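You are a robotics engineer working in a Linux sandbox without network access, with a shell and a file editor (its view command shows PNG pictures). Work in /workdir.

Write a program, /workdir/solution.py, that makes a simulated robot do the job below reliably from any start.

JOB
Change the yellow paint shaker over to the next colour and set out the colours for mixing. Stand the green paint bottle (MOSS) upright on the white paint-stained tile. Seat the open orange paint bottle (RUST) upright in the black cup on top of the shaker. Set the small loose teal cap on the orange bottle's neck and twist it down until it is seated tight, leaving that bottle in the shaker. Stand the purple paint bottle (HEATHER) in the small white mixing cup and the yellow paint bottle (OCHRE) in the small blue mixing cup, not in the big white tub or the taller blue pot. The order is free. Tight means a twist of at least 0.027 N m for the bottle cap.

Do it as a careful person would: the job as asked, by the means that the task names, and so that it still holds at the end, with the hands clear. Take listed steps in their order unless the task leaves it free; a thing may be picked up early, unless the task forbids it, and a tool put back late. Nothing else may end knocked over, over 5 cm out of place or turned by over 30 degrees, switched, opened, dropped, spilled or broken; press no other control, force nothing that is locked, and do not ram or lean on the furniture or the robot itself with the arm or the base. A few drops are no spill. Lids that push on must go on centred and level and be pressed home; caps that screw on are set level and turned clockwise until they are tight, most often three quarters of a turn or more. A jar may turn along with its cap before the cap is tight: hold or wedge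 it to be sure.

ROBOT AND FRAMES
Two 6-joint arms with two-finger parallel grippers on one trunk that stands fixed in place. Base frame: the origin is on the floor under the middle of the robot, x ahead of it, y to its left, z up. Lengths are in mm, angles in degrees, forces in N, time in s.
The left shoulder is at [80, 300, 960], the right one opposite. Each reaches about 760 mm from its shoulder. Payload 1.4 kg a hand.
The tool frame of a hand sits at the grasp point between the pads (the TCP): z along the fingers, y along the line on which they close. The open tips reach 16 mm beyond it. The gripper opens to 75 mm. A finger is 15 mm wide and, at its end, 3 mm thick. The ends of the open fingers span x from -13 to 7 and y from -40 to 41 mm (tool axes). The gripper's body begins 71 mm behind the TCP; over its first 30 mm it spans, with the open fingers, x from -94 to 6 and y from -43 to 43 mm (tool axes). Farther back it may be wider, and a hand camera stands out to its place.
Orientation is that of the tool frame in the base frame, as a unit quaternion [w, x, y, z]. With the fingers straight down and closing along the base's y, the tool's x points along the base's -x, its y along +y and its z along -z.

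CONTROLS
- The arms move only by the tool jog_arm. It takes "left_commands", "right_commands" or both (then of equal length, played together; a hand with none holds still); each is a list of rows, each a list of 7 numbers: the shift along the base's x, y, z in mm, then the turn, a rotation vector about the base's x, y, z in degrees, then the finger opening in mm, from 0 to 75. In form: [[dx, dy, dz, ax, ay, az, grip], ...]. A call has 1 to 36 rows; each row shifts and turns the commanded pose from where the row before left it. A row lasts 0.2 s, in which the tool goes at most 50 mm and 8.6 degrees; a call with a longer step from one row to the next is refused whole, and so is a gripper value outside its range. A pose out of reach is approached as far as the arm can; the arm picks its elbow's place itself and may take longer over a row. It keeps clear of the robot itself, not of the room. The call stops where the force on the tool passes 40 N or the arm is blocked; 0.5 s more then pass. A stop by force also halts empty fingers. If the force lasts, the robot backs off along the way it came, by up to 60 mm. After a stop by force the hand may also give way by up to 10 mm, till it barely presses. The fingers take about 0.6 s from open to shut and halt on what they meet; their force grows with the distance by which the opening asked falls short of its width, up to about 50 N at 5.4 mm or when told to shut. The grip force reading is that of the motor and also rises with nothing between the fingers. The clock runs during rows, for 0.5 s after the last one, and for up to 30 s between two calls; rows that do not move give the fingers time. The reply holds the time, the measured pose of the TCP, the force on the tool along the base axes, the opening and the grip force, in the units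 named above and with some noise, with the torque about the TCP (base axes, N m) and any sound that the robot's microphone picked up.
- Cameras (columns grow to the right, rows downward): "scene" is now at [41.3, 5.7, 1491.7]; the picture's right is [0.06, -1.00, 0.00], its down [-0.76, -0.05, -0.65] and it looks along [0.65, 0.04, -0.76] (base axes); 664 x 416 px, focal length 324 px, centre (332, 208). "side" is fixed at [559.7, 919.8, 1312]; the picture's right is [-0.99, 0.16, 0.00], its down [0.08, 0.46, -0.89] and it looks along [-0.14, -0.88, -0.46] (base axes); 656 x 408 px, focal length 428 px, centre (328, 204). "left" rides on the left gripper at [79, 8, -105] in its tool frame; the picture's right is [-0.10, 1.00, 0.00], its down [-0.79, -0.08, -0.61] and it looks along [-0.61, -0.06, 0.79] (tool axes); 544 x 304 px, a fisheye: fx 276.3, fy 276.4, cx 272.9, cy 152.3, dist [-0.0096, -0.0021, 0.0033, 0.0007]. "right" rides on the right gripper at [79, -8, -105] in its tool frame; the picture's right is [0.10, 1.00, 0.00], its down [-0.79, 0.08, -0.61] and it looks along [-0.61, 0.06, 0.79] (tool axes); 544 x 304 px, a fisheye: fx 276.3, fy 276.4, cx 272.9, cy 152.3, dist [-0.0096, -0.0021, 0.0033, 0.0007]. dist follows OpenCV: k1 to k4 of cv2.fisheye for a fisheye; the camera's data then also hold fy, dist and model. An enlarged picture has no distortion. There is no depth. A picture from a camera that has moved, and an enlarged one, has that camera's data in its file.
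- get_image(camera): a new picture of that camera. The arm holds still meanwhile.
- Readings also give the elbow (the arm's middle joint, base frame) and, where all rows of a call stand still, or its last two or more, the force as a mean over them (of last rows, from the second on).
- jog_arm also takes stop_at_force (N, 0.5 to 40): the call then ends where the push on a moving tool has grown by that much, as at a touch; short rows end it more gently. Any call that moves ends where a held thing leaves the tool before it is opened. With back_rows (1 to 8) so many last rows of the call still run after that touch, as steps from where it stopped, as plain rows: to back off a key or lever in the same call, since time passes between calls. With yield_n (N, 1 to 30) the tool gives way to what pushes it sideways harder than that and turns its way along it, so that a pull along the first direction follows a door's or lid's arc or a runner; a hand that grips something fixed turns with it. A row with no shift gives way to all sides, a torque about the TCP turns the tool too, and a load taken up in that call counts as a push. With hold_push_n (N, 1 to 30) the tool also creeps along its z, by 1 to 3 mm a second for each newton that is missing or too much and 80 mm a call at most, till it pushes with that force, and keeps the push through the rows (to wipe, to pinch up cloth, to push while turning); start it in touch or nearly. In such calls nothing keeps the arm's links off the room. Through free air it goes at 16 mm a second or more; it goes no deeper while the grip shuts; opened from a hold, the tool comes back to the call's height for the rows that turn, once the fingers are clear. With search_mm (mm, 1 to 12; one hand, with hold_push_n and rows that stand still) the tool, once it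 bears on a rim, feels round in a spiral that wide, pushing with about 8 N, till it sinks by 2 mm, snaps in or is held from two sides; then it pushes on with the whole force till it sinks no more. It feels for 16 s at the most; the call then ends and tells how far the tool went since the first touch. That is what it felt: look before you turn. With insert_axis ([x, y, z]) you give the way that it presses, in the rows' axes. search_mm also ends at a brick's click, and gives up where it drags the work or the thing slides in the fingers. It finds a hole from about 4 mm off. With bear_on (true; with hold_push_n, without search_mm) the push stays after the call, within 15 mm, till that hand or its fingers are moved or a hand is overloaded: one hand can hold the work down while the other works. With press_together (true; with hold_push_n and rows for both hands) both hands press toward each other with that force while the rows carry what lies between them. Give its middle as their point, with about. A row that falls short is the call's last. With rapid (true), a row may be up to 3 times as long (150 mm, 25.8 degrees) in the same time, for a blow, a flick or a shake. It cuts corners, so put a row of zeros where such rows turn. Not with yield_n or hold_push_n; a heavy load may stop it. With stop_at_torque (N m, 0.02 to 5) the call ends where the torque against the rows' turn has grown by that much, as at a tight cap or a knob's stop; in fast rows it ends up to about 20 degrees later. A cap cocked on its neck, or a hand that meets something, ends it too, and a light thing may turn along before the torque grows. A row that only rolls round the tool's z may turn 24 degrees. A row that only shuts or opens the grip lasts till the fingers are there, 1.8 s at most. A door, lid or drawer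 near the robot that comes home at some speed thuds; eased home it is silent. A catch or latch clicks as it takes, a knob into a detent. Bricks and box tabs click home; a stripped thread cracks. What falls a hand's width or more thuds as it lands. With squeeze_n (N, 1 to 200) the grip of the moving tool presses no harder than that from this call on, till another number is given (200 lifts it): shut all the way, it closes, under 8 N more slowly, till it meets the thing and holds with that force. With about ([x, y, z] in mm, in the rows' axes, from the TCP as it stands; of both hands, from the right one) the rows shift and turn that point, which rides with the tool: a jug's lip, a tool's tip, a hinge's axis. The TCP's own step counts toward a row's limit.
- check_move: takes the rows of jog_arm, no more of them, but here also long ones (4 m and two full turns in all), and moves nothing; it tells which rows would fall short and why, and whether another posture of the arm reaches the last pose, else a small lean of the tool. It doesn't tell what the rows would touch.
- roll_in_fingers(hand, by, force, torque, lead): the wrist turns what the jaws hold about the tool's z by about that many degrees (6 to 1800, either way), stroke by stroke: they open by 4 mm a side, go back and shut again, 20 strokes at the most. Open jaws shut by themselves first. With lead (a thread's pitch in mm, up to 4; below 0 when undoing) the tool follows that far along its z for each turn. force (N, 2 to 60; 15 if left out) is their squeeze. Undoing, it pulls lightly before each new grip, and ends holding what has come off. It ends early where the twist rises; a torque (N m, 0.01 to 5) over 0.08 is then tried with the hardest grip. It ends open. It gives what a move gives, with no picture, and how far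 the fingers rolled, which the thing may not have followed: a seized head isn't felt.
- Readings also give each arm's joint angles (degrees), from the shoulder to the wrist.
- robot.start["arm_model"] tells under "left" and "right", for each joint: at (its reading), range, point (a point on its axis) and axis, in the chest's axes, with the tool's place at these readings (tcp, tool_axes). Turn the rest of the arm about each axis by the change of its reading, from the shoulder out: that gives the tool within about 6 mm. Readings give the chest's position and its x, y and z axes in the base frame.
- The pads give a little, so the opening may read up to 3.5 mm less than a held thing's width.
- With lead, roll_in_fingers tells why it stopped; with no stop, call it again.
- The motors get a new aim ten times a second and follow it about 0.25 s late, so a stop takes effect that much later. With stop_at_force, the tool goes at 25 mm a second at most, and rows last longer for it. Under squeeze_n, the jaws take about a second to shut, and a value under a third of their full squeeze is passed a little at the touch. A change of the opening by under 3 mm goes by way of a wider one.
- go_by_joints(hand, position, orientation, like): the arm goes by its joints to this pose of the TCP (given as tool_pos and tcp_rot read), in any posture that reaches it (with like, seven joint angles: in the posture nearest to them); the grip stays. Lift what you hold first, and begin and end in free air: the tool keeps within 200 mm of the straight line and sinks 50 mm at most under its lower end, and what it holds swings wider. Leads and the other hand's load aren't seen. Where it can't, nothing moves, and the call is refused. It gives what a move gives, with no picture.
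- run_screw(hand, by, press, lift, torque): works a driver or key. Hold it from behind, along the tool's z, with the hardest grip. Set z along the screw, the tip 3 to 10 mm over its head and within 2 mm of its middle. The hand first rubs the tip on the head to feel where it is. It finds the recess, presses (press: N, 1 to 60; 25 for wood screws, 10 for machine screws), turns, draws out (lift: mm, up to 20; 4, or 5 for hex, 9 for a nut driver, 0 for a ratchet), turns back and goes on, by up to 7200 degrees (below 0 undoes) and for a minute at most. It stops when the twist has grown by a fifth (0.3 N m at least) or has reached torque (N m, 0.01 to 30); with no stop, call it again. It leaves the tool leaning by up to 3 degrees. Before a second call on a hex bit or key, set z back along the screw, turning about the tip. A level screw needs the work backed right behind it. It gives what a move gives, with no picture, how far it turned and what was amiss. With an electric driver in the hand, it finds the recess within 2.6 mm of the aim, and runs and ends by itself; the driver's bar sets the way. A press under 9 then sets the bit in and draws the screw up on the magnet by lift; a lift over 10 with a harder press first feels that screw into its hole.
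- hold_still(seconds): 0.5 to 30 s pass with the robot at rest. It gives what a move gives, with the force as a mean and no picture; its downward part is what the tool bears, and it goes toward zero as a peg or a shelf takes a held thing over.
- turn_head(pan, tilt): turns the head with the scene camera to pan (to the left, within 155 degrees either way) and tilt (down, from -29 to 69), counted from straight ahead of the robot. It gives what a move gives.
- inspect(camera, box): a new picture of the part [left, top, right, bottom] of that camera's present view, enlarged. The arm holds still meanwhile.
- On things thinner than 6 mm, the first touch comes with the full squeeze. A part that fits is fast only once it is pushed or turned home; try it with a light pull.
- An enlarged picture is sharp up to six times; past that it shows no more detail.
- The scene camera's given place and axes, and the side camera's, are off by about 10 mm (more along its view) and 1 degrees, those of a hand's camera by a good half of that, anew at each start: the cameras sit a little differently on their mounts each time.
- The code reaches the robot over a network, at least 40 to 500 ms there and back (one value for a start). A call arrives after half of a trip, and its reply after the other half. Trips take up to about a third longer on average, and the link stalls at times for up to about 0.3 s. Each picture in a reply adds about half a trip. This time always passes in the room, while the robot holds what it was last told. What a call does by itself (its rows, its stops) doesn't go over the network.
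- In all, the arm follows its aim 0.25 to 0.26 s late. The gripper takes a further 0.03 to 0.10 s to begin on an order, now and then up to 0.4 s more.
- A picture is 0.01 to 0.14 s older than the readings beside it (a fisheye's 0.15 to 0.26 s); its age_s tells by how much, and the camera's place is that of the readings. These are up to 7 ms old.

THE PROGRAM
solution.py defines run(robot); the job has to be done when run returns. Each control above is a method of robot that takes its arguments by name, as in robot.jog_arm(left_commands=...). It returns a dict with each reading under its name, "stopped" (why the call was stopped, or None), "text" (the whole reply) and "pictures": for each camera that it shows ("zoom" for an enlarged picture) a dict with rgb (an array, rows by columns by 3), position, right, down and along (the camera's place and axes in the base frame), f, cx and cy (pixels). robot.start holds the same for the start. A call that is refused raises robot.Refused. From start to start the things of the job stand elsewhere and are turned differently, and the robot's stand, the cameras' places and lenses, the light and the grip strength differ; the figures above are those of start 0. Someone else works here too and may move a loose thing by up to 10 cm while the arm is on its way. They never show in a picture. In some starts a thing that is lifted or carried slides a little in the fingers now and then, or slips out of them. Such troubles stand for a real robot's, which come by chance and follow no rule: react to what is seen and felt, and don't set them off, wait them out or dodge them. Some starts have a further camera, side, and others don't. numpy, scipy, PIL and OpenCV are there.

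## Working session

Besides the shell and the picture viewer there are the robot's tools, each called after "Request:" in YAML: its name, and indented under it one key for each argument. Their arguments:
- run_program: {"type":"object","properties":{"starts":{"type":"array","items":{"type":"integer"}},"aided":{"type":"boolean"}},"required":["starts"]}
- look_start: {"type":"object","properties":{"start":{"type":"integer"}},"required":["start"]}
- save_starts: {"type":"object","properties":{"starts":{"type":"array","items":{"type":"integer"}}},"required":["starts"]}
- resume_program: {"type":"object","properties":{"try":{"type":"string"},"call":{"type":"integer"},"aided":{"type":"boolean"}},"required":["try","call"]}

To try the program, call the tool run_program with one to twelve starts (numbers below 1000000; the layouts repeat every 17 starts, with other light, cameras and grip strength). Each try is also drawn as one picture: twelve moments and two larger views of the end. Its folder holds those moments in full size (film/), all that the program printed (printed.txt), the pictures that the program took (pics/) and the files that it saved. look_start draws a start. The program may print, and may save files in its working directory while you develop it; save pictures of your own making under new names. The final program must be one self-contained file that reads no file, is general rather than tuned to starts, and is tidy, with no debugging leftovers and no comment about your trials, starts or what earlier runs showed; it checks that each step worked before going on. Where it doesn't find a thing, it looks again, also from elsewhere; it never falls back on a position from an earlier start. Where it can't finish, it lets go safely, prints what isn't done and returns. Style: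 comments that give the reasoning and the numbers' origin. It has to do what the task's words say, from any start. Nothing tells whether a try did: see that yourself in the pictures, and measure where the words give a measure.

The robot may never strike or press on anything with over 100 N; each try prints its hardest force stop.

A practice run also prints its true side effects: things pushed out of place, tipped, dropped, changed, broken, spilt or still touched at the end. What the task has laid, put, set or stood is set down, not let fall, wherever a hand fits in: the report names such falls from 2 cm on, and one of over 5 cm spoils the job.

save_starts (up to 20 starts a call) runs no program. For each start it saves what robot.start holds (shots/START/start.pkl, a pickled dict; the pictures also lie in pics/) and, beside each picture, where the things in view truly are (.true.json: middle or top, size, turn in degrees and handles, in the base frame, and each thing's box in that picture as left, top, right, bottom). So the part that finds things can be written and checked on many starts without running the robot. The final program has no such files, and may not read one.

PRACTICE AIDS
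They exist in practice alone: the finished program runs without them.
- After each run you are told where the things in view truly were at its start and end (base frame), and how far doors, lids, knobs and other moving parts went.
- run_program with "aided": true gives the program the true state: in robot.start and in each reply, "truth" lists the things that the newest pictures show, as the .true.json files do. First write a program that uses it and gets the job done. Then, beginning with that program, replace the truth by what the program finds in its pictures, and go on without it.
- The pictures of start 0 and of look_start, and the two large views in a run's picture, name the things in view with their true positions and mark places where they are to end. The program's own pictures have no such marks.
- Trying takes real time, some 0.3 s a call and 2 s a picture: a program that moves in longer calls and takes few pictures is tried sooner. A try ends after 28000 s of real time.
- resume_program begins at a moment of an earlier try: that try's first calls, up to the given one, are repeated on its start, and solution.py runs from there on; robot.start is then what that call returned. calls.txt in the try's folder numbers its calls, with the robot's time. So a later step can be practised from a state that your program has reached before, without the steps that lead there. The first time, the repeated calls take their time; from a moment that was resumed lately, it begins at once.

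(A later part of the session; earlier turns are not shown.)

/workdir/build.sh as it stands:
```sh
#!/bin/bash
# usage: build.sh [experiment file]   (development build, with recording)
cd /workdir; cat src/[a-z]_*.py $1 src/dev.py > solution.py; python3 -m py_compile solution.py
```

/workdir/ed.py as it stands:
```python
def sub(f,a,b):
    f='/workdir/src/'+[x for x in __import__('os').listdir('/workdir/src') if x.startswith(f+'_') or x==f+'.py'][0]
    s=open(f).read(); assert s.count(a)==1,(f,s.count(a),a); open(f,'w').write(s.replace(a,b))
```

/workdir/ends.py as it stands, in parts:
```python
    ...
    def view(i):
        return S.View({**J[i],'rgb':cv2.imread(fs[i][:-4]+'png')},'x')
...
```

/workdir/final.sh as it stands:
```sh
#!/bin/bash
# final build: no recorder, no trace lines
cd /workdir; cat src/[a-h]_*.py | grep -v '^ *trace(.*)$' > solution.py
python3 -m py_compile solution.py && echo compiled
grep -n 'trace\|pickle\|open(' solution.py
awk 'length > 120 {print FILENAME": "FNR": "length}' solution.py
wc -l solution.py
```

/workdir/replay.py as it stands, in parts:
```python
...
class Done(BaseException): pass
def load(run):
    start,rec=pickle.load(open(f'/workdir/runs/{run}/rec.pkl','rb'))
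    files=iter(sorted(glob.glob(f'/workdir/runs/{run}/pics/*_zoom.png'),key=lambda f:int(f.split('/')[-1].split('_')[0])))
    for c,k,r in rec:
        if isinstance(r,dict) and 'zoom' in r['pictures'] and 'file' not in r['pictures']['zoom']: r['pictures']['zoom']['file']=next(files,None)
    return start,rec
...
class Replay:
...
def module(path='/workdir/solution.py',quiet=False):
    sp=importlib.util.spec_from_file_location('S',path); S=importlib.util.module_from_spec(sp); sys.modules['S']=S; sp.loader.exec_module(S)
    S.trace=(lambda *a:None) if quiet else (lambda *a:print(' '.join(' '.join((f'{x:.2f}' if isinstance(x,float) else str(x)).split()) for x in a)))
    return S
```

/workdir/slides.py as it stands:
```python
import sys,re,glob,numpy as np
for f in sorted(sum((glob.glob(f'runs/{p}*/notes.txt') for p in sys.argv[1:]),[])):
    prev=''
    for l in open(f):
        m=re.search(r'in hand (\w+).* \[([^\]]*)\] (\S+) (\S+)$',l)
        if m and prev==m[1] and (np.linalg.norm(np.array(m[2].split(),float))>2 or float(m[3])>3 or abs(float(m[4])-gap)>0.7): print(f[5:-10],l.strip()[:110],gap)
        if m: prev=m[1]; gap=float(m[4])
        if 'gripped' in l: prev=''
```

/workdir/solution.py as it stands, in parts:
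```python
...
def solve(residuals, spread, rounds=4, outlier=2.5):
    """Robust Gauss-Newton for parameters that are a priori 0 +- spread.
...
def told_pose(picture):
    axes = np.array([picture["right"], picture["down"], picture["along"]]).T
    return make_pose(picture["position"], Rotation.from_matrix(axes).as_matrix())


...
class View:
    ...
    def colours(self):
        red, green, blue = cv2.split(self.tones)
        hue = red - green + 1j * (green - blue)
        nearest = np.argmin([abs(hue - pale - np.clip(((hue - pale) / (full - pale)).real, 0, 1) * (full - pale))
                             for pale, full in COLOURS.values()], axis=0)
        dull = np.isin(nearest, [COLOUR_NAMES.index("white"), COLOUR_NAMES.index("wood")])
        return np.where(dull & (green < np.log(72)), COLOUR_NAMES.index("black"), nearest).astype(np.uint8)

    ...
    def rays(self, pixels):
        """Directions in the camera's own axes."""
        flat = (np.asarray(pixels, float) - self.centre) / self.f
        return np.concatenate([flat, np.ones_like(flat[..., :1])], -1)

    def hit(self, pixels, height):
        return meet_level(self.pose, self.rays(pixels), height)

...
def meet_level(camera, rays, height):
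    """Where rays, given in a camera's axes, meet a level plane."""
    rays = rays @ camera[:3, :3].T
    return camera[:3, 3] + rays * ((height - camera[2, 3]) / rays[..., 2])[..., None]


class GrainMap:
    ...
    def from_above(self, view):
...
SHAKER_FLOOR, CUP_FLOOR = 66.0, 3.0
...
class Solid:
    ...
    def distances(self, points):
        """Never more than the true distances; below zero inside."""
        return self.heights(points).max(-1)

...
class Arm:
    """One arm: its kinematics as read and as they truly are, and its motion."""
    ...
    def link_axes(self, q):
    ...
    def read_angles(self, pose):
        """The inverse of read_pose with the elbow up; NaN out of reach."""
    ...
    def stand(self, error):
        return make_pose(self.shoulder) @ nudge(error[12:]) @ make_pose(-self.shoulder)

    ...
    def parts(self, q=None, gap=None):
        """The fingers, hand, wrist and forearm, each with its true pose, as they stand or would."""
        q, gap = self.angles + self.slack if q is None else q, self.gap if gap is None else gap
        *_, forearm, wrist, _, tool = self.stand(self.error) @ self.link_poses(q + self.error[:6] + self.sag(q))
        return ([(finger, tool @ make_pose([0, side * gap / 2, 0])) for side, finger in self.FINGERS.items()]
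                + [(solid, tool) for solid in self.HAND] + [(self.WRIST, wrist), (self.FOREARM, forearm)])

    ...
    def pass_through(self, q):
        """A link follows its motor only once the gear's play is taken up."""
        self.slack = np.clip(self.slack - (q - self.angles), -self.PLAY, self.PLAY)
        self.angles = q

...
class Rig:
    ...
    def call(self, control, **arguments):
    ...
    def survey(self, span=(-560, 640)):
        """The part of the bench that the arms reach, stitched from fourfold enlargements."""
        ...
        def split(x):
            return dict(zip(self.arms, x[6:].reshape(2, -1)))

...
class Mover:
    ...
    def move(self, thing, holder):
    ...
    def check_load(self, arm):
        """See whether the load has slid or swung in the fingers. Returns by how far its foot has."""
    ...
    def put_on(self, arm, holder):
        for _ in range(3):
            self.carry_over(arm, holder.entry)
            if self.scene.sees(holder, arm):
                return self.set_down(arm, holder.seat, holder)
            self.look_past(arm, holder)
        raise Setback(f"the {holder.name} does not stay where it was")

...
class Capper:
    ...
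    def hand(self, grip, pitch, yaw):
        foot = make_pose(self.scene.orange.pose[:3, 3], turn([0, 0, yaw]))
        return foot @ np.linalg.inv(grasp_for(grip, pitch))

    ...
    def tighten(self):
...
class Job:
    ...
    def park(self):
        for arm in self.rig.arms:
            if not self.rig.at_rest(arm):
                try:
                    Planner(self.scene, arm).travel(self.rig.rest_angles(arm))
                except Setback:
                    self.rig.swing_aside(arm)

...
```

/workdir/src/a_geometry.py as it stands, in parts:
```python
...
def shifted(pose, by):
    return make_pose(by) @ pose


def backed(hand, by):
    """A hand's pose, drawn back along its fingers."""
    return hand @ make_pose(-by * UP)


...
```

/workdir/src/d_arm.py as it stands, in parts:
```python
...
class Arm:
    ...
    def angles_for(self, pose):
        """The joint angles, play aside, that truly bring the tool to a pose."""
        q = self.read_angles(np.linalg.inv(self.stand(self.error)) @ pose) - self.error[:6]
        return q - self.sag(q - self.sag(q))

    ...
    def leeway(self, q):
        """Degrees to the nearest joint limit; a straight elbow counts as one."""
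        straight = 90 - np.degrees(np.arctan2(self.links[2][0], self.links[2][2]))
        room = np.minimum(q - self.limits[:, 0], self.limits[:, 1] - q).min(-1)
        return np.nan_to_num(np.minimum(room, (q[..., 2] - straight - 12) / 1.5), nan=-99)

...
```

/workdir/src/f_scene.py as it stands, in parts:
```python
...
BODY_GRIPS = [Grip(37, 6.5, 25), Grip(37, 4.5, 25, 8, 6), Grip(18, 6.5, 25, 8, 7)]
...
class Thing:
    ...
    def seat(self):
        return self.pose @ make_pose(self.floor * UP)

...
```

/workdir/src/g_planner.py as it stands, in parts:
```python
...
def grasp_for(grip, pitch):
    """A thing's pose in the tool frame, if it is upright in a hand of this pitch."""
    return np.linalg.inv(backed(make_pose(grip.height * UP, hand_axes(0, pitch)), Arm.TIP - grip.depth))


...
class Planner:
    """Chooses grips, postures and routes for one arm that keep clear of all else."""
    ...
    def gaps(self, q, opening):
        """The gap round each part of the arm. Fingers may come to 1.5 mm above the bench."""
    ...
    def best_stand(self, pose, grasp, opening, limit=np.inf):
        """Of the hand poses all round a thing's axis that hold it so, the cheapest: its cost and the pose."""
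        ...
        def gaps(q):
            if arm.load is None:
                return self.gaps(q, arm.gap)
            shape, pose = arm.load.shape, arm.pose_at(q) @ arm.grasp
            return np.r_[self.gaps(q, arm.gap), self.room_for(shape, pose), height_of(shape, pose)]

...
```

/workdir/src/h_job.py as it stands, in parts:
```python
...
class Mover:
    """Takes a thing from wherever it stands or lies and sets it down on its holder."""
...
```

```bash
cd /workdir && cat runs/0{16,17,18,19,20}_*/notes.txt | grep -o "calibration shots.*" | sort | uniq -c; python3 - <<'EOF'
from ed import sub
sub('b', '''    def hit(self, pixels, height):
        return meet_level(self.pose, self.rays(pixels), height)

''', '')
sub('d', '''        self.force = np.array(reply[self.side + "_force"])
''', '')

# ---- comments
sub('b', '''def told_pose(picture):
''', '''def told_pose(picture):
    """The camera's pose as the robot reports it."""
''')
sub('b', '''    def colours(self):
        red''', '''    def colours(self):
        """Each pixel's nearest colour; dull ones under half as bright as the wood are black."""
        red''')
sub('b', '''    CORNER, SIZE = np.array([200, -700]), (800, 1450)
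''', '''    CORNER, SIZE = np.array([200, -700]), (800, 1450)  # what the arms reach, and their cameras see beyond
''')
sub('b', '''    def from_above(self, view):
''', '''    def from_above(self, view):
        """A view laid flat on the bench: where it shows anything, its grain, its wood and its mat."""
''')
sub('b', '''        hue, saturation, value = cv2.split(''', '''        # Tan and pink, in ranges wide enough for a camera whose colour cast is not yet known.
        hue, saturation, value = cv2.split(''')
sub('b', '''        usable = seen & (wood | mat) & (self.wood | self.mat) & (pixel_length < 3)
''', '''        usable = seen & (wood | mat) & (self.wood | self.mat) & (pixel_length < 3)  # coarser pixels blur the grain
''')
sub('b', '''            s = score[a - 1:a + 2, b - 1:b + 2].astype(float)
''', '''            # A paraboloid through the nine best scores gives the peak between pixels, and its sharpness.
            s = score[a - 1:a + 2, b - 1:b + 2].astype(float)
''')
sub('c', '''SHAKER_FLOOR, CUP_FLOOR = 66.0, 3.0
''', '''SHAKER_FLOOR, CUP_FLOOR = 66.0, 3.0  # by how much a bottle stands higher in them than on the bench
''')
sub('c', '''    """For each shift of the pose, up to 1: the shape's colours are there, and end where it ends."""''',
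 '''    """For each shift of the pose, up to 1: the shape's colours are there, but not 3 mm beyond its outline."""''')
sub('c', '''    if share.sum() < 0.15 or outline.sum() < 8:
''', '''    if share.sum() < 0.15 or outline.sum() < 8:  # too little of it is in sight to tell
''')
sub('c', '''    if fits[0][0] < 1.45:
''', '''    if fits[0][0] < 1.45:  # short of a plainly good fit, try all slides along a pad and all swings
''')
sub('d', '''    def stand(self, error):
''', '''    def stand(self, error):
        """How the shoulder's mount displaces the whole arm."""
''')
sub('d', '''    def link_axes(self, q):
''', '''    def link_axes(self, q):
        """The arm swings about the vertical, has three parallel hinges, and then leans and rolls its hand."""
''')
sub('d', '''        """Play a list of joint aims, one to a row."""''', '''        """Play a list of joint aims, one to a row, in calls of the 36 rows that jog_arm allows."""''')
sub('d', '''        """Cut a path through joint angles into rows of `step` mm, slower at both ends."""''',
 '''        """Cut a path through joint angles into rows of `step` mm or 6.5 degrees (of the 8.6 that
        a row may turn, the rest being for the lead), slower at both ends so that nothing jerks."""''')
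sub('e', '''    def survey(self, span=(-560, 640)):
        """The part of the bench that the arms reach, stitched from fourfold enlargements."""''',
'''    def survey(self, span=(-560, 640)):
        """The part of the bench that the arms reach, stitched from fourfold enlargements of 0.7 mm a pixel."""''')
sub('e', '''        self.call("hold_still", seconds=0.5)
''', '''        self.call("hold_still", seconds=0.5)  # a picture is a little older than the pose told with it
''')
sub('e', '''        arm.pass_through(arm.read_angles(view.told''', '''        # The camera's pose is told more finely than the joint angles.
        arm.pass_through(arm.read_angles(view.told''')
sub('e', '''                parts.append((local[:, :2] / local[:, 2:] - tips[arm]).ravel() / 0.0015)
        return np.concatenate(parts)
'''.replace('''        return''','''            return'''), '''                parts.append((local[:, :2] / local[:, 2:] - tips[arm]).ravel() / 0.0015)  # about a pixel
            return np.concatenate(parts)
''')
sub('e', '''        x, doubt = solve(residuals, np.r_[10''', '''        # The head camera is specified as off by 10 mm, more along its view, and by a degree.
        x, doubt = solve(residuals, np.r_[10''')
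sub('f', '''        spin = 8 * (thing is self.tile''', '''        # Only the tile and lying things show how they are turned about the vertical.
        spin = 8 * (thing is self.tile''')
sub('g', '''        """What it costs in tight gaps to pass through these postures; infinite if one is under 3.5 mm."""''',
'''        """What it costs in tight gaps to pass through these postures; infinite if one is
        under the 3.5 mm by which a moving hand strays from its line."""''')
sub('g', '''                options.append((grip.cost + abs(pitch - 37.5)''', '''                # At a pitch near 37 degrees the wrist has the most leeway over the bench.
                options.append((grip.cost + abs(pitch - 37.5)''')
sub('g', '''            if Arm.FINGERS[1].distances(shut).min() > -0.5:
''', '''            if Arm.FINGERS[1].distances(shut).min() > -0.5:  # the jaws meet no wider part first
''')
sub('h', '''    def move(self, thing, holder):
''', '''    def move(self, thing, holder):
        """Bring the thing to its holder, or if no single grip can, to a halt on the way."""
''')
sub('h', '''        if arm.gap < 5 or evidence < 0.8:
''', '''        if arm.gap < 5 or evidence < 0.8:  # the fingers hide and shade it, so less evidence has to do
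''')
sub('h', '''    def put_on(self, arm, holder):
''', '''    def put_on(self, arm, holder):
        """Set the load on its holder, following that if someone has moved it meanwhile."""
''')
sub('h', '''        short, tolerance = (2.5, 0.7)''', '''        # The cap has a millimetre's play on the neck; a bottle has some four in the shaker or a cup.
        short, tolerance = (2.5, 0.7)''')
sub('h', '''        if self.check_load(arm) > 6:
''', '''        if self.check_load(arm) > 6:  # then the hand may have to stand otherwise
''')
sub('h', '''    def tighten(self):
''', '''    def tighten(self):
        """Hold the bottle and twist till the cap is seated tight; undo a cap that jams on the way."""
''')
sub('h', '''    TRIES = 6  # for each step
    UPRIGHT = 6  # degrees
''', '''    TRIES = 6  # for each step: a fallen thing may take three moves, and may slip once more
    UPRIGHT = 6  # degrees; a bottle that leans on a cup's wall tilts by more
''')
sub('h', '''    def park(self):
''', '''    def park(self):
        """Take both arms clear of the work and out of the head's view."""
''')
sub('h', '''            self.capper.tight &= ''', '''            # A cap that is seen off its bottle has to be twisted on anew.
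            self.capper.tight &= ''')
EOF
./final.sh; python3 lint.py; ./build.sh; cp solution.py old/sol_022.py
```

```text
      4 calibration shots left 6
      4 calibration shots left 7
     37 calibration shots left 8
      3 calibration shots right 6
      5 calibration shots right 7
     37 calibration shots right 8
compiled
1943 solution.py
unused def run 1935
unused local hides eye
unused local face eye
```

Request:
run_program:
  starts: [1003,2021,3039,4057,5075,6093,7111,8129]
  aided: true

```text
start 1003: the program ran to its end; ended at 584 s after 360 calls; force stops 0; side effects: none; picture: runs/022_start1003/film.png
truly, at the start (base frame, mm): paint bottle middle [520.0, 150.0, 900.0], turned -90.0 degrees; palette tile middle [538.0, 426.0, 803.0], turned -11.0 degrees; paint bottle middle [512.0, 240.0, 834.0], turned -106.0 degrees; paint shaker cup top [520.0, 150.0, 866.0], turned -90.0 degrees; paint bottle middle [480.0, -400.0, 834.0], turned -90.0 degrees; mixing cup middle [633.0, -426.0, 821.0], turned 66.0 degrees; paint bottle middle [480.0, -260.0, 834.0], turned -90.0 degrees; mixing cup middle [648.0, -121.0, 821.0], turned 20.0 degrees; bottle cap middle [460.0, 250.0, 811.0], turned -90.0 degrees; bottle cap middle [520.0, 150.0, 929.0], turned -90.0 degrees; shaker cup middle [520.0, 150.0, 865.0], slid to -0.0 (shut 0.0, open 4.0); bottle cap middle [480.0, -260.0, 863.0], turned -90.0 degrees; paint shaker middle [520.0, 150.0, 828.0], turned -90.0 degrees; bottle cap middle [480.0, -400.0, 863.0], turned -90.0 degrees
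truly, at the end (base frame, mm): paint bottle middle [536.0, 425.0, 841.0], turned -49.0 degrees; palette tile middle [538.0, 426.0, 803.0], turned -11.0 degrees; paint bottle middle [521.0, 150.0, 900.0], turned -115.0 degrees; paint shaker cup top [520.0, 150.0, 866.0], turned -90.0 degrees; paint bottle middle [630.0, -426.0, 838.0], turned -89.0 degrees; mixing cup middle [633.0, -426.0, 821.0], turned 66.0 degrees; paint bottle middle [647.0, -122.0, 838.0], turned -81.0 degrees; mixing cup middle [648.0, -121.0, 821.0], turned 20.0 degrees; bottle cap middle [536.0, 425.0, 870.0], turned -49.0 degrees
truly, parts that move: shaker cup slides from 0 (shut) to 4 (open) mm: -0 at the start, -0 to 0.2 on the way, -0 at the end; top bench drawer unit drawer slides from 0 (shut) to 475 (open) mm: 0 at the start, 0 to 0 on the way, 0 at the end; second bench drawer unit drawer slides from 0 (shut) to 475 (open) mm: 0 at the start, 0 to 0 on the way, 0 at the end
The cap turned by 362 degrees and then held against 0.08 N m.
Setback while trying to stand the purple bottle in the white cup: the purple bottle cannot be set there as it is held.
The job is done.

start 2021: the program ran to its end; ended at 537 s after 294 calls; force stops 0; side effects: none; picture: runs/022_start2021/film.png
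truly, at the start (base frame, mm): paint bottle middle [470.0, 200.0, 900.0], turned -90.0 degrees; palette tile middle [351.0, 414.0, 803.0], turned -67.0 degrees; paint bottle middle [527.0, 376.0, 834.0], turned -165.0 degrees; paint shaker cup top [470.0, 200.0, 866.0], turned -90.0 degrees; paint bottle middle [430.0, -350.0, 834.0], turned -90.0 degrees; mixing cup middle [641.0, -333.0, 821.0], turned -58.0 degrees; paint bottle middle [430.0, -210.0, 834.0], turned -90.0 degrees; mixing cup middle [451.0, -84.0, 821.0], turned -11.0 degrees; bottle cap middle [430.0, -210.0, 863.0], turned -90.0 degrees; bottle cap middle [410.0, 300.0, 811.0], turned -90.0 degrees; bottle cap middle [470.0, 200.0, 929.0], turned -90.0 degrees; shaker cup middle [470.0, 200.0, 865.0], slid to -0.0 (shut 0.0, open 4.0); paint shaker middle [470.0, 200.0, 828.0], turned -90.0 degrees; craft stick middle [810.0, -300.0, 801.0], turned -2.0 degrees; craft stick middle [814.0, -323.0, 801.0], turned 2.0 degrees; round paintbrush middle [774.0, -105.0, 812.0], turned -90.0 degrees
truly, at the end (base frame, mm): paint bottle middle [352.0, 412.0, 841.0], turned -46.0 degrees; palette tile middle [351.0, 414.0, 803.0], turned -67.0 degrees; paint bottle middle [470.0, 202.0, 900.0], turned 176.0 degrees; paint shaker cup top [470.0, 200.0, 866.0], turned -90.0 degrees; paint bottle middle [638.0, -334.0, 838.0], turned -90.0 degrees; mixing cup middle [641.0, -333.0, 821.0], turned -58.0 degrees; paint bottle middle [449.0, -85.0, 838.0], turned -80.0 degrees; mixing cup middle [451.0, -84.0, 821.0], turned -11.0 degrees; bottle cap middle [352.0, 412.0, 870.0], turned -46.0 degrees
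truly, parts that move: shaker cup slides from 0 (shut) to 4 (open) mm: -0 at the start, -0 to 0.1 on the way, -0 at the end; second bench drawer unit drawer slides from 0 (shut) to 475 (open) mm: 0 at the start, 0 to 0 on the way, 0 at the end
The cap turned by 366 degrees and then held against 0.08 N m.
The job is done.

start 3039: the program ran to its end; ended at 525 s after 303 calls; force stops 0; side effects: none; picture: runs/022_start3039/film.png
truly, at the start (base frame, mm): paint bottle middle [520.0, 150.0, 900.0], turned -90.0 degrees; palette tile middle [460.0, 437.0, 803.0], turned 108.0 degrees; paint bottle middle [528.0, 284.0, 834.0], turned -140.0 degrees; paint shaker cup top [520.0, 150.0, 866.0], turned -90.0 degrees; paint bottle middle [480.0, -400.0, 834.0], turned -90.0 degrees; mixing cup middle [630.0, -341.0, 821.0], turned -100.0 degrees; paint bottle middle [480.0, -260.0, 834.0], turned -90.0 degrees; mixing cup middle [557.0, -265.0, 821.0], turned 148.0 degrees; bottle cap middle [460.0, 250.0, 811.0], turned -90.0 degrees; bottle cap middle [520.0, 150.0, 929.0], turned -90.0 degrees; shaker cup middle [520.0, 150.0, 865.0], slid to -0.0 (shut 0.0, open 4.0); bottle cap middle [480.0, -260.0, 863.0], turned -90.0 degrees; paint shaker middle [520.0, 150.0, 828.0], turned -90.0 degrees; bottle cap middle [480.0, -400.0, 863.0], turned -90.0 degrees
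truly, at the end (base frame, mm): paint bottle middle [459.0, 436.0, 841.0], turned -53.0 degrees; palette tile middle [460.0, 437.0, 803.0], turned 108.0 degrees; paint bottle middle [517.0, 151.0, 900.0], turned -160.0 degrees; paint shaker cup top [520.0, 150.0, 866.0], turned -90.0 degrees; paint bottle middle [627.0, -341.0, 838.0], turned -81.0 degrees; mixing cup middle [630.0, -341.0, 821.0], turned -100.0 degrees; paint bottle middle [555.0, -266.0, 838.0], turned -101.0 degrees; mixing cup middle [556.0, -265.0, 821.0], turned 147.0 degrees; bottle cap middle [459.0, 436.0, 870.0], turned -53.0 degrees
truly, parts that move: shaker cup slides from 0 (shut) to 4 (open) mm: -0 at the start, -0 to 0.6 on the way, -0 at the end; second bench drawer unit drawer slides from 0 (shut) to 475 (open) mm: 0 at the start, 0 to 0 on the way, 0 at the end
The cap turned by 386 degrees and then held against 0.08 N m.
Setback while trying to stand the purple bottle in the white cup: the right arm stopped in row 14 (right hand): the held thing left the tool; the commanded pose is now the measured one.
The job is done.

start 4057: the program ran to its end; ended at 666 s after 355 calls; force stops 0; side effects: none; picture: runs/022_start4057/film.png
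truly, at the start (base frame, mm): paint bottle middle [520.0, 200.0, 900.0], turned -90.0 degrees; palette tile middle [483.0, 455.0, 803.0], turned -32.0 degrees; paint bottle middle [514.0, 319.0, 834.0], turned -161.0 degrees; paint shaker cup top [520.0, 200.0, 866.0], turned -90.0 degrees; paint bottle middle [480.0, -350.0, 834.0], turned -90.0 degrees; mixing cup middle [491.0, -278.0, 821.0], turned 112.0 degrees; paint bottle middle [480.0, -210.0, 834.0], turned -90.0 degrees; mixing cup middle [689.0, -130.0, 821.0], turned -59.0 degrees; bottle cap middle [480.0, -350.0, 863.0], turned -90.0 degrees; bottle cap middle [480.0, -210.0, 863.0], turned -90.0 degrees; bottle cap middle [460.0, 300.0, 811.0], turned -90.0 degrees; bottle cap middle [520.0, 200.0, 929.0], turned -90.0 degrees; top bench drawer unit drawer middle [643.0, -80.0, 623.0], slid to 0.0 (shut 0.0, open 475.0); shaker cup middle [520.0, 200.0, 865.0], slid to -0.0 (shut 0.0, open 4.0); paint shaker middle [520.0, 200.0, 828.0], turned -90.0 degrees
truly, at the end (base frame, mm): paint bottle middle [480.0, 454.0, 841.0], turned -61.0 degrees; palette tile middle [483.0, 455.0, 803.0], turned -32.0 degrees; paint bottle middle [518.0, 202.0, 900.0], turned -171.0 degrees; paint shaker cup top [520.0, 200.0, 866.0], turned -90.0 degrees; paint bottle middle [487.0, -278.0, 838.0], turned -91.0 degrees; mixing cup middle [491.0, -278.0, 821.0], turned 112.0 degrees; paint bottle middle [685.0, -131.0, 838.0], turned -80.0 degrees; mixing cup middle [689.0, -130.0, 821.0], turned -59.0 degrees; bottle cap middle [480.0, 454.0, 870.0], turned -61.0 degrees
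truly, parts that move: top bench drawer unit drawer slides from 0 (shut) to 475 (open) mm: 0 at the start, 0 to 0 on the way, 0 at the end; shaker cup slides from 0 (shut) to 4 (open) mm: -0 at the start, -0 to 0.1 on the way, -0 at the end; second bench drawer unit drawer slides from 0 (shut) to 475 (open) mm: 0 at the start, 0 to 0 on the way, 0 at the end
The cap turned by 373 degrees and then held against 0.08 N m.
The job is done.

start 5075: the program ran to its end; ended at 502 s after 295 calls; force stops 0; side effects: none; picture: runs/022_start5075/film.png
truly, at the start (base frame, mm): paint bottle middle [520.0, 200.0, 900.0], turned -90.0 degrees; palette tile middle [477.0, 501.0, 803.0], turned -24.0 degrees; paint bottle middle [545.0, 284.0, 834.0], turned 160.0 degrees; paint shaker cup top [520.0, 200.0, 866.0], turned -90.0 degrees; paint bottle middle [480.0, -350.0, 834.0], turned -90.0 degrees; mixing cup middle [471.0, -272.0, 821.0], turned -163.0 degrees; paint bottle middle [480.0, -210.0, 834.0], turned -90.0 degrees; mixing cup middle [586.0, -45.0, 821.0], turned 17.0 degrees; bottle cap middle [480.0, -350.0, 863.0], turned -90.0 degrees; bottle cap middle [480.0, -210.0, 863.0], turned -90.0 degrees; bottle cap middle [460.0, 300.0, 811.0], turned -90.0 degrees; bottle cap middle [520.0, 200.0, 929.0], turned -90.0 degrees; top bench drawer unit drawer middle [643.0, -80.0, 623.0], slid to 0.0 (shut 0.0, open 475.0); shaker cup middle [520.0, 200.0, 865.0], slid to -0.0 (shut 0.0, open 4.0); paint shaker middle [520.0, 200.0, 828.0], turned -90.0 degrees
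truly, at the end (base frame, mm): paint bottle middle [474.0, 500.0, 841.0], turned -55.0 degrees; palette tile middle [477.0, 501.0, 803.0], turned -24.0 degrees; paint bottle middle [517.0, 201.0, 900.0], turned -178.0 degrees; paint shaker cup top [520.0, 200.0, 866.0], turned -90.0 degrees; paint bottle middle [468.0, -272.0, 838.0], turned -77.0 degrees; mixing cup middle [471.0, -272.0, 821.0], turned -163.0 degrees; paint bottle middle [586.0, -46.0, 838.0], turned -139.0 degrees; mixing cup middle [586.0, -45.0, 821.0], turned 17.0 degrees; bottle cap middle [474.0, 500.0, 870.0], turned -55.0 degrees
truly, parts that move: top bench drawer unit drawer slides from 0 (shut) to 475 (open) mm: 0 at the start, 0 to 0 on the way, 0 at the end; shaker cup slides from 0 (shut) to 4 (open) mm: -0 at the start, -0 to 0.1 on the way, -0 at the end; second bench drawer unit drawer slides from 0 (shut) to 475 (open) mm: 0 at the start, 0 to 0 on the way, 0 at the end
The cap turned by 356 degrees and then held against 0.08 N m.
The job is done.

start 6093: the program ran to its end; ended at 547 s after 343 calls; force stops 0; side effects: none; picture: runs/022_start6093/film.png
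truly, at the start (base frame, mm): paint bottle middle [520.0, 150.0, 900.0], turned -90.0 degrees; palette tile middle [535.0, 407.0, 803.0], turned -91.0 degrees; paint bottle middle [575.0, 322.0, 834.0], turned -138.0 degrees; paint shaker cup top [520.0, 150.0, 866.0], turned -90.0 degrees; paint bottle middle [480.0, -400.0, 834.0], turned -90.0 degrees; mixing cup middle [634.0, -442.0, 821.0], turned 63.0 degrees; paint bottle middle [480.0, -260.0, 834.0], turned -90.0 degrees; mixing cup middle [571.0, -101.0, 821.0], turned 50.0 degrees; bottle cap middle [480.0, -260.0, 863.0], turned -90.0 degrees; bottle cap middle [460.0, 250.0, 811.0], turned -90.0 degrees; bottle cap middle [480.0, -400.0, 863.0], turned -90.0 degrees; bottle cap middle [520.0, 150.0, 929.0], turned -90.0 degrees; shaker cup middle [520.0, 150.0, 865.0], slid to -0.0 (shut 0.0, open 4.0); paint shaker middle [520.0, 150.0, 828.0], turned -90.0 degrees
truly, at the end (base frame, mm): paint bottle middle [532.0, 406.0, 841.0], turned -62.0 degrees; palette tile middle [535.0, 407.0, 803.0], turned -91.0 degrees; paint bottle middle [517.0, 151.0, 900.0], turned -172.0 degrees; paint shaker cup top [520.0, 150.0, 866.0], turned -90.0 degrees; paint bottle middle [633.0, -442.0, 838.0], turned -75.0 degrees; mixing cup middle [633.0, -442.0, 821.0], turned 63.0 degrees; paint bottle middle [571.0, -101.0, 838.0], turned -65.0 degrees; mixing cup middle [571.0, -101.0, 821.0], turned 50.0 degrees
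truly, parts that move: shaker cup slides from 0 (shut) to 4 (open) mm: -0 at the start, -0 to -0 on the way, -0 at the end; second bench drawer unit drawer slides from 0 (shut) to 475 (open) mm: 0 at the start, 0 to 0 on the way, 0 at the end
The cap turned by 364 degrees and then held against 0.08 N m.
The job is done.

start 7111: the program ran to its end; ended at 522 s after 285 calls; force stops 0; side effects: none; picture: runs/022_start7111/film.png
truly, at the start (base frame, mm): paint bottle middle [520.0, 200.0, 900.0], turned -90.0 degrees; palette tile middle [531.0, 476.0, 803.0], turned -162.0 degrees; paint bottle middle [582.0, 313.0, 834.0], turned -118.0 degrees; paint shaker cup top [520.0, 200.0, 866.0], turned -90.0 degrees; paint bottle middle [480.0, -350.0, 834.0], turned -90.0 degrees; mixing cup middle [701.0, -294.0, 821.0], turned -134.0 degrees; paint bottle middle [480.0, -210.0, 834.0], turned -90.0 degrees; mixing cup middle [607.0, -288.0, 821.0], turned 36.0 degrees; bottle cap middle [480.0, -350.0, 863.0], turned -90.0 degrees; bottle cap middle [480.0, -210.0, 863.0], turned -90.0 degrees; bottle cap middle [460.0, 300.0, 811.0], turned -90.0 degrees; bottle cap middle [520.0, 200.0, 929.0], turned -90.0 degrees; shaker cup middle [520.0, 200.0, 865.0], slid to -0.0 (shut 0.0, open 4.0); paint shaker middle [520.0, 200.0, 828.0], turned -90.0 degrees
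truly, at the end (base frame, mm): paint bottle middle [529.0, 475.0, 841.0], turned -61.0 degrees; palette tile middle [531.0, 476.0, 803.0], turned -162.0 degrees; paint bottle middle [518.0, 202.0, 900.0], turned -126.0 degrees; paint shaker cup top [520.0, 200.0, 866.0], turned -90.0 degrees; paint bottle middle [697.0, -294.0, 838.0], turned -80.0 degrees; mixing cup middle [700.0, -294.0, 821.0], turned -134.0 degrees; paint bottle middle [605.0, -288.0, 838.0], turned -100.0 degrees; mixing cup middle [607.0, -288.0, 821.0], turned 36.0 degrees; bottle cap middle [529.0, 475.0, 870.0], turned -61.0 degrees
truly, parts that move: shaker cup slides from 0 (shut) to 4 (open) mm: -0 at the start, -0 to 0.1 on the way, -0 at the end; second bench drawer unit drawer slides from 0 (shut) to 475 (open) mm: 0 at the start, 0 to 0 on the way, 0 at the end
The cap turned by 359 degrees and then held against 0.08 N m.
The job is done.

start 8129: the program ran to its end; ended at 507 s after 300 calls; force stops 0; side effects: none; picture: runs/022_start8129/film.png
truly, at the start (base frame, mm): paint bottle middle [520.0, 150.0, 900.0], turned -90.0 degrees; palette tile middle [479.0, 389.0, 803.0], turned -90.0 degrees; paint bottle middle [555.0, 286.0, 834.0], turned 98.0 degrees; paint shaker cup top [520.0, 150.0, 866.0], turned -90.0 degrees; paint bottle middle [480.0, -400.0, 834.0], turned -90.0 degrees; mixing cup middle [581.0, -397.0, 821.0], turned -69.0 degrees; paint bottle middle [480.0, -260.0, 834.0], turned -90.0 degrees; mixing cup middle [720.0, -229.0, 821.0], turned -42.0 degrees; bottle cap middle [480.0, -260.0, 863.0], turned -90.0 degrees; bottle cap middle [460.0, 250.0, 811.0], turned -90.0 degrees; bottle cap middle [480.0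, -400.0, 863.0], turned -90.0 degrees; shaker cup middle [520.0, 150.0, 865.0], slid to -0.0 (shut 0.0, open 4.0); bottle cap middle [520.0, 150.0, 929.0], turned -90.0 degrees; paint shaker middle [520.0, 150.0, 828.0], turned -90.0 degrees; left-hand brick wing wall middle [695.0, 376.0, 806.0], turned -87.0 degrees; right-hand brick wing wall middle [690.0, 446.0, 806.0], turned -93.0 degrees
truly, at the end (base frame, mm): paint bottle middle [477.0, 389.0, 841.0], turned -58.0 degrees; palette tile middle [479.0, 389.0, 803.0], turned -90.0 degrees; paint bottle middle [518.0, 152.0, 900.0], turned 80.0 degrees; paint shaker cup top [520.0, 150.0, 866.0], turned -90.0 degrees; paint bottle middle [578.0, -396.0, 838.0], turned -90.0 degrees; mixing cup middle [581.0, -397.0, 821.0], turned -69.0 degrees; paint bottle middle [719.0, -229.0, 838.0], turned -92.0 degrees; mixing cup middle [720.0, -229.0, 821.0], turned -42.0 degrees; bottle cap middle [477.0, 389.0, 870.0], turned -58.0 degrees
truly, parts that move: shaker cup slides from 0 (shut) to 4 (open) mm: -0 at the start, -0 to -0 on the way, -0 at the end; second bench drawer unit drawer slides from 0 (shut) to 475 (open) mm: 0 at the start, 0 to 0 on the way, 0 at the end
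The cap turned by 361 degrees and then held against 0.08 N m.
The job is done.
```

```bash
cd /workdir && cat n.sh; for r in 1003 3039; do echo == $r; awk '/STEP stand the purple/{f=1} /STEP stand the yellow/{f=0} f' runs/022_start$r/notes.txt | grep -v "confirm\| reg " | cut -c1-230; done; python3 slides.py '022_*' | cut -c1-200
```

```text
#!/bin/bash
# n.sh RUN from to : notes between call numbers, without routine confirms
awk -v a=${2:-0} -v b=${3:-99999} '{n=substr($1,2)+0} n>=a&&n<=b' runs/$1/notes.txt | python3 -c "
import sys,re
L=sys.stdin.read().splitlines()
for i,l in enumerate(L):
    m=re.match(r'(\[\d+ \S+\]) confirm (.*?) ([\d.]+) \[',l)
    if m:
        same=sum(x.startswith(m[1]+' confirm') for x in L)
        if same>3 and float(m[3])>(1.55 if m[2]=='tile' else 1.25): continue
    print(l[:170].replace('array','').replace(' ]',']').replace('[ ','['))
"
== 1003
[254 437s] STEP stand the purple bottle in the white cup
[254 437s] plan purple bottle 3.28 ('right', (37, 6.5, 25, 15, 0), 38, -10)
[254 437s] travel right 0 0
[258 446s] steer by purple bottle 1.64 [-0.13 0.06 -0.22] -0.42 1.00
[260 449s] steer by purple bottle 1.61 [0.08 0.19 0.13] -0.31 1.00
[265 459s] gripped purple bottle [-2.69 -0.02 -0.79] 24.30
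[266 459s] TRUTH bottle[480,-399,834]t0y-90 cap[480,-399,863]t0y-90
[266 459s] in hand purple bottle 1.55 [ 0.91 -0.04 -0.23] 0.66 24.30
[266 459s] SETBACK the purple bottle cannot be set there as it is held
[267 461s] carry [[481, -392, 19], [464, -371, 22], [448, -350, 22], [431, -328, 22], [415, -307, 22], [398, -286, 24]]
[273 477s] travel right 0 0
[275 481s] TRUTH bottle[386,-280,834]t0y-80 cap[386,-280,863]t0y-80
[286 481s] STEP stand the purple bottle in the white cup
[286 481s] plan purple bottle 3.38 ('right', (37, 6.5, 25, 15, 0), 38, 0)
[286 481s] travel right 0 0
[290 490s] steer by purple bottle 1.58 [-0.27 0.02 -0.42] -0.74 1.00
[292 494s] steer by purple bottle 1.42 [0.01 0.03 0.02] -0.73 1.00
[295 500s] gripped purple bottle [-0.44 0.33 -0.24] 24.00
[296 500s] TRUTH bottle[386,-280,835]t0y-80
[296 500s] in hand purple bottle 1.46 [ 1.02 0.53 -0.21] 0.55 24.00
[297 503s] carry [[387, -275, 23], [411, -288, 22], [435, -302, 22], [458, -315, 22], [482, -329, 22], [506, -342, 22], [529, -356, 22], [553, -369, 22], [577, -383, 52], [600, -396, 62], [624, -410, 62]]
[299 509s] TRUTH bottle[629,-424,893]t0y-89 cap[629,-425,922]t0y-89
[300 509s] steer by white cup 1.53 [ 0.06 -0.14 0.09] -1.17 0.93
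[301 509s] in hand purple bottle 1.62 [ 0.04 -0.1 -0.22] 0.60 24.00
[302 512s] come to 60 [-0.8 0.53 56.14]
[303 515s] come to 20 [-0.09 0.18 20.24]
[304 515s] TRUTH bottle[631,-426,858]t1y-89 cap[631,-426,886]t1y-89
[304 515s] in hand purple bottle 1.56 [-0.19 0.06 -0.05] 0.14 24.00
[305 515s] steer by white cup 1.60 [-0.05 0. -0.08] -1.23 0.70
[307 519s] come to 13 [ 0.94 -0.45 14.38]
[308 521s] come to 10 [-1.05 -0.03 9.28]
[310 526s] travel right 0 0
[312 530s] TRUTH bottle[630,-426,838]t0y-89
== 3039
[207 386s] STEP stand the purple bottle in the white cup
[207 386s] plan purple bottle 3.29 ('right', (37, 6.5, 25, 15, 0), 38, -10)
[207 386s] travel right 0 0
[211 392s] steer by purple bottle 1.62 [-0.15 0.05 -0.23] -1.01 1.00
[213 395s] steer by purple bottle 1.54 [0.07 0.04 0.15] -0.36 1.00
[216 400s] gripped purple bottle [-0.22 -0.33 0.54] 24.20
[217 400s] in hand purple bottle 1.39 [ 0.75 -0.41 -1.22] 0.40 24.20
[218 403s] carry [[463, -400, 18], [487, -391, 22], [510, -383, 22], [534, -374, 22], [557, -365, 62], [581, -357, 62], [604, -348, 62]]
[219 407s] STOPPED stopped in row 14 (right hand): the held thing left the tool; the commanded pose is now the measured one
[219 407s] SETBACK the right arm stopped in row 14 (right hand): the held thing left the tool; the commanded pose is now the measured one
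[220 409s] carry [[579, -355, 65], [552, -356, 62], [525, -358, 22], [498, -359, 22], [471, -361, 22], [444, -362, 22], [417, -364, 22], [390, -365, 24]]
[226 425s] travel right 0 0
[228 429s] TRUTH bottle[582,-357,834]t0y-72
[233 429s] seek purple bottle [0.43 0. 0.69 0. 1.53] (array([ 567.93, -359.33, 800. ]), 0)
[233 429s] STEP stand the purple bottle in the white cup
[233 429s] plan purple bottle 3.56 ('right', (37, 6.5, 25, 15, 0), 38, 10)
[233 429s] travel right 0 0
[236 437s] TRUTH cap[582,-357,863]t0y-72
[237 437s] steer by purple bottle 1.60 [-0.07 0.27 -0.02] -0.78 1.00
[239 440s] steer by purple bottle 1.50 [0.08 0. 0.17] -0.64 1.00
[244 448s] gripped purple bottle [-0.18 -0.41 -0.46] 24.20
[245 448s] TRUTH bottle[582,-356,835]t0y-71 cap[582,-356,863]t0y-71
[245 448s] in hand purple bottle 1.35 [ 1.52 0.29 -0.07] 0.21 24.20
[246 452s] carry [[565, -358, 53], [585, -352, 62], [606, -346, 62]]
[248 454s] TRUTH bottle[626,-340,894]t1y-81 cap[627,-341,922]t1y-81
[249 454s] steer by white cup 1.61 [ 0.03 -0.42 0.02] 0.47 0.91
[250 454s] in hand purple bottle 1.38 [-0.24 -0.09 0.05] 0.28 24.20
[251 457s] come to 60 [-1.16 1.13 56.77]
[252 460s] come to 20 [-0.67 0.59 18.73]
[253 460s] TRUTH bottle[628,-340,857]t0y-81 cap[628,-340,885]t0y-81
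[253 460s] in hand purple bottle 1.39 [ 0.02 -0.03 -0.06] 0.04 24.20
[254 460s] steer by white cup 1.61 [ 0.03 -0.26 0.03] -0.80 0.69
[255 463s] come to 13 [-0.88 -0.18 14.29]
[256 464s] come to 10 [-1.05 -0.19 10.51]
[258 469s] travel right 0 0
[260 473s] TRUTH bottle[627,-341,838]t0y-81
022_start2021 [64 127s] in hand green bottle 1.49 [ 0.56 0.02 -2.26] 0.58 24.00 24.2
022_start3039 [281 497s] in hand yellow bottle 1.45 [ 0.06 0.08 -2.56] 0.38 24.20 24.2
022_start5075 [245 429s] in hand purple bottle 1.45 [ -1.43 -0.4 -14.2 ] 1.17 23.80 24.2
022_start6093 [273 460s] in hand purple bottle 1.62 [ 0.14 -0.01 -5.31] 0.98 23.80 24.2
022_start8129 [285 488s] in hand yellow bottle 1.51 [ 0.11 0.19 -2.36] 0.20 24.10 24.1
```

```bash
cd /workdir && python3 - <<'EOF'
import replay
for run,lo,hi in (('022_start3039',217,226),('020_start33',0,0)):
    st,rec=replay.load(run)
    if not hi:
        lo=[i for i,(c,k,r) in enumerate(rec) if isinstance(r,dict) and 'left the tool' in (r.get('stopped') or '')][0]-1; hi=lo+5
    for i in range(lo,hi):
        c,k,r=rec[i]; print(i+1,c,r.get('time_s'),r.get('left_finger_gap'),r.get('right_finger_gap'),r.get('right_grasp_force'),r.get('stopped'), [l for l in r['text'].splitlines() if 'sound' in l.lower() or 'heard' in l.lower()])
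EOF
cat replay.py | head -50
```

```text
218 jog_arm 403.3 23.6 24.2 12.9 None []
219 jog_arm 406.8 23.6 12.7 0.0 stopped in row 14 (right hand): the held thing left the tool; the commanded pose is now the measured one []
220 jog_arm 408.6 23.6 0.0 41.5 None []
221 jog_arm 413.6 23.6 0.0 41.0 None []
222 jog_arm 416.4 23.6 0.0 41.3 None []
223 jog_arm 417.6 23.6 30.1 0.0 None []
224 jog_arm 420.9 23.6 30.1 0.0 None []
225 jog_arm 422.0 23.6 45.0 0.2 None []
226 jog_arm 425.2 23.6 45.0 0.0 None []
268 jog_arm 492.4 23.6 23.9 9.2 None []
269 jog_arm 494.2 23.6 14.8 8.3 stopped in row 4 (right hand): the held thing left the tool; the commanded pose is now the measured one []
270 jog_arm 496.0 23.6 14.6 14.4 None []
271 jog_arm 498.4 23.6 14.6 14.4 None []
272 jog_arm 501.1 23.6 14.4 13.4 None []
import pickle,cv2,glob,importlib.util,sys,os,numpy as np
class Done(BaseException): pass
def load(run):
    start,rec=pickle.load(open(f'/workdir/runs/{run}/rec.pkl','rb'))
    files=iter(sorted(glob.glob(f'/workdir/runs/{run}/pics/*_zoom.png'),key=lambda f:int(f.split('/')[-1].split('_')[0])))
    for c,k,r in rec:
        if isinstance(r,dict) and 'zoom' in r['pictures'] and 'file' not in r['pictures']['zoom']: r['pictures']['zoom']['file']=next(files,None)
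    return start,rec
def withpic(run,i,r):
    for n,p in r['pictures'].items():
        if 'rgb' not in p: p['rgb']=cv2.imread(p['file'])[...,::-1].copy()
    return r
class Replay:
    class Refused(Exception): pass
    def __init__(s,run,stop=10**9): s.run=run; s.start,s.rec=load(run); s.i=0; s.replay=True; s.stop=stop
    def __getattr__(s,name):
        def f(**k):
            if s.i>=min(len(s.rec),s.stop): raise Done()
            c,_,r=s.rec[s.i]
            if c!=name: print('replay diverged at',s.i,c,name); raise Done()
            s.i+=1
            if isinstance(r,str): raise s.Refused(r)
            return withpic(s.run,s.i-1,r)
        return f
def module(path='/workdir/solution.py',quiet=False):
    sp=importlib.util.spec_from_file_location('S',path); S=importlib.util.module_from_spec(sp); sys.modules['S']=S; sp.loader.exec_module(S)
    S.trace=(lambda *a:None) if quiet else (lambda *a:print(' '.join(' '.join((f'{x:.2f}' if isinstance(x,float) else str(x)).split()) for x in a)))
    return S
```

```bash
cd /workdir && ./n.sh 020_start33 262 292; python3 - <<'EOF'
import replay
st,rec=replay.load('020_start33')
for i in range(266,279):
    c,k,r=rec[i]; print(i+1,c,r.get('time_s'),r.get('right_tool_pos'),r.get('right_force'),r.get('right_finger_gap'),r.get('right_grasp_force'))
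EOF
```

```text
[263 483s] reg right [0.09 -0.14 -0.74]
[263 483s] steer by yellow bottle 1.49 [-0. 0.13 0.07] -0.48 1.00
[266 490s] gripped yellow bottle [0.22 0.42 0.12] 24.10
[267 490s] TRUTH bottle[430,-210,835]t0y-90
[267 490s] in hand yellow bottle 1.50 [0.88 0.19 -0.76] 0.60 24.10
[268 492s] carry [[427, -218, 21], [449, -230, 22], [471, -242, 22], [493, -254, 22], [515, -267, 22], [537, -279, 62], [559, -291, 62], [581, -303, 61]]
[269 494s] STOPPED stopped in row 4 (right hand): the held thing left the tool; the commanded pose is now the measured one
[269 494s] SETBACK the right arm stopped in row 4 (right hand): the held thing left the tool; the commanded pose is now the measured one
[270 496s] carry [[445, -233, 22], [423, -232, 22], [401, -231, 24]]
[274 506s] travel right 0 0
[276 510s] TRUTH bottle[379,-224,834]t0y-113 cap[379,-224,863]t0y-113
[283 510s] seek yellow bottle [1.44] (([376.62, -229.62, 800.]), 0)
[283 510s] STEP stand the yellow bottle in the blue cup
[283 510s] plan yellow bottle 3.42 ('right', (37, 6.5, 25, 15, 0), 22, 10)
[283 510s] travel right 0 0
[286 520s] confirm yellow bottle 1.46 [-0.06 0.04 0.] 0.00 0.89 col 0.91
[287 520s] reg right [-0.34 0.8 0.45]
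[287 520s] steer by yellow bottle 1.52 [-0.21 -0.01 -0.2] -0.20 1.00
[289 523s] reg right [0.17 -0.58 -0.51]
[289 523s] steer by yellow bottle 1.38 [0.01 0.13 0.06] -0.53 1.00
[292 530s] gripped yellow bottle [-0.16 0.41 0.95] 24.10
267 inspect None None None None None
268 jog_arm 492.4 [423.8, -210.1, 870.9] [1.1, -0.8, 1.2] 23.9 9.2
269 jog_arm 494.2 [446.4, -223.6, 868.0] [5.6, -0.4, 0.5] 14.8 8.3
270 jog_arm 496.0 [442.8, -225.4, 870.9] [2.2, 0.3, -1.0] 14.6 14.4
271 jog_arm 498.4 [383.7, -224.7, 873.6] [3.4, 0.2, -0.7] 14.6 14.4
272 jog_arm 501.1 [401.6, -220.4, 867.0] [0.7, 0.9, 3.0] 14.4 13.4
273 jog_arm 502.5 [393.2, -222.3, 860.7] [-0.8, 0.1, 2.7] 30.4 0.1
274 jog_arm 505.6 [338.8, -234.0, 934.8] [-1.4, 0.4, -1.2] 30.4 0.1
275 jog_arm 510.0 [118.4, -560.0, 1015.6] [0.0, 1.2, -0.8] 30.4 0.0
276 inspect None None None None None
277 inspect None None None None None
278 inspect None None None None None
279 inspect None None None None None
```

```bash
cd /workdir && cat > t_why.py <<'EOF'
import replay,sys,os,time,numpy as np
S=replay.module('/workdir/old/sol_022.py',quiet=True); os.chdir('/tmp')
orig=S.Mover.carry_over
def co(self,arm,seat):
    if arm.load.name=='purple bottle':
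        P=S.Planner(self.scene,arm)
        for name,grasp in (('held',arm.grasp),('planned',S.grasp_for(S.BODY_GRIPS[0],37.5)),('30',S.grasp_for(S.BODY_GRIPS[0],30)),('22',S.grasp_for(S.BODY_GRIPS[0],22.5)),('45',S.grasp_for(S.BODY_GRIPS[0],45))):
            hands=seat@P.SPINS@np.linalg.inv(grasp)
            st=[S.backed(hands,b) for b in (0,30,60,90)]+[S.shifted(hands,z*S.UP) for z in (30,65)]
            q=arm.angles_for(np.vstack(st)).reshape(6,-1,6); lee=arm.leeway(q).min(0); k=lee.argmax()
            print(name,grasp[:3,3],lee[k],P.gaps(q[0,k],arm.gap+15),P.best_stand(seat,grasp,40)[0])
        raise replay.Done()
    return orig(self,arm,seat)
S.Mover.carry_over=co
try: S.run(replay.Replay('022_start1003'))
except replay.Done: pass
EOF
time python3 t_why.py
```

```text
The cap turned by 362 degrees and then held against 0.08 N m.
held [19.26  0.12 38.8 ] 19.13107719433701 [ 3.59  3.33 40.   40.   40.   40.   40.   40.  ] inf
planned [22.52  0.   38.85] 16.32698830332829 [ 5.29  5.42 40.   40.   40.   40.   40.   40.  ] 3.245846305693164
30 [18.5   0.   41.54] -99.0 [ 5.59  5.59 40.   40.   40.   40.   40.   40.  ] inf
Setback while trying to stand the purple bottle in the white cup: 'x' must be finite, check for nan or inf values.
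held [19.26  0.12 38.8 ] 42.01619739520345 [40. 40. 40. 40. 40. 40. 40. 40.] 0.21874424167196574
planned [22.52  0.   38.85] 42.808880202668746 [40. 40. 40. 40. 40. 40. 40. 40.] 0.13474704666117265
30 [18.5   0.   41.54] 45.290747252995374 [40. 40. 40. 40. 40. 40. 40. 40.] 0.018257430091096042
22 [14.16  0.   43.68] 45.795523278711144 [40. 40. 40. 40. 40. 40. 40. 40.] 0.013720162410856334
45 [26.16  0.   35.66] 39.99522359302296 [40. 40. 40. 40. 40. 40. 40. 40.] 0.2997416370907139
real	0m29.846s
user	0m29.681s
sys	0m1.400s
```

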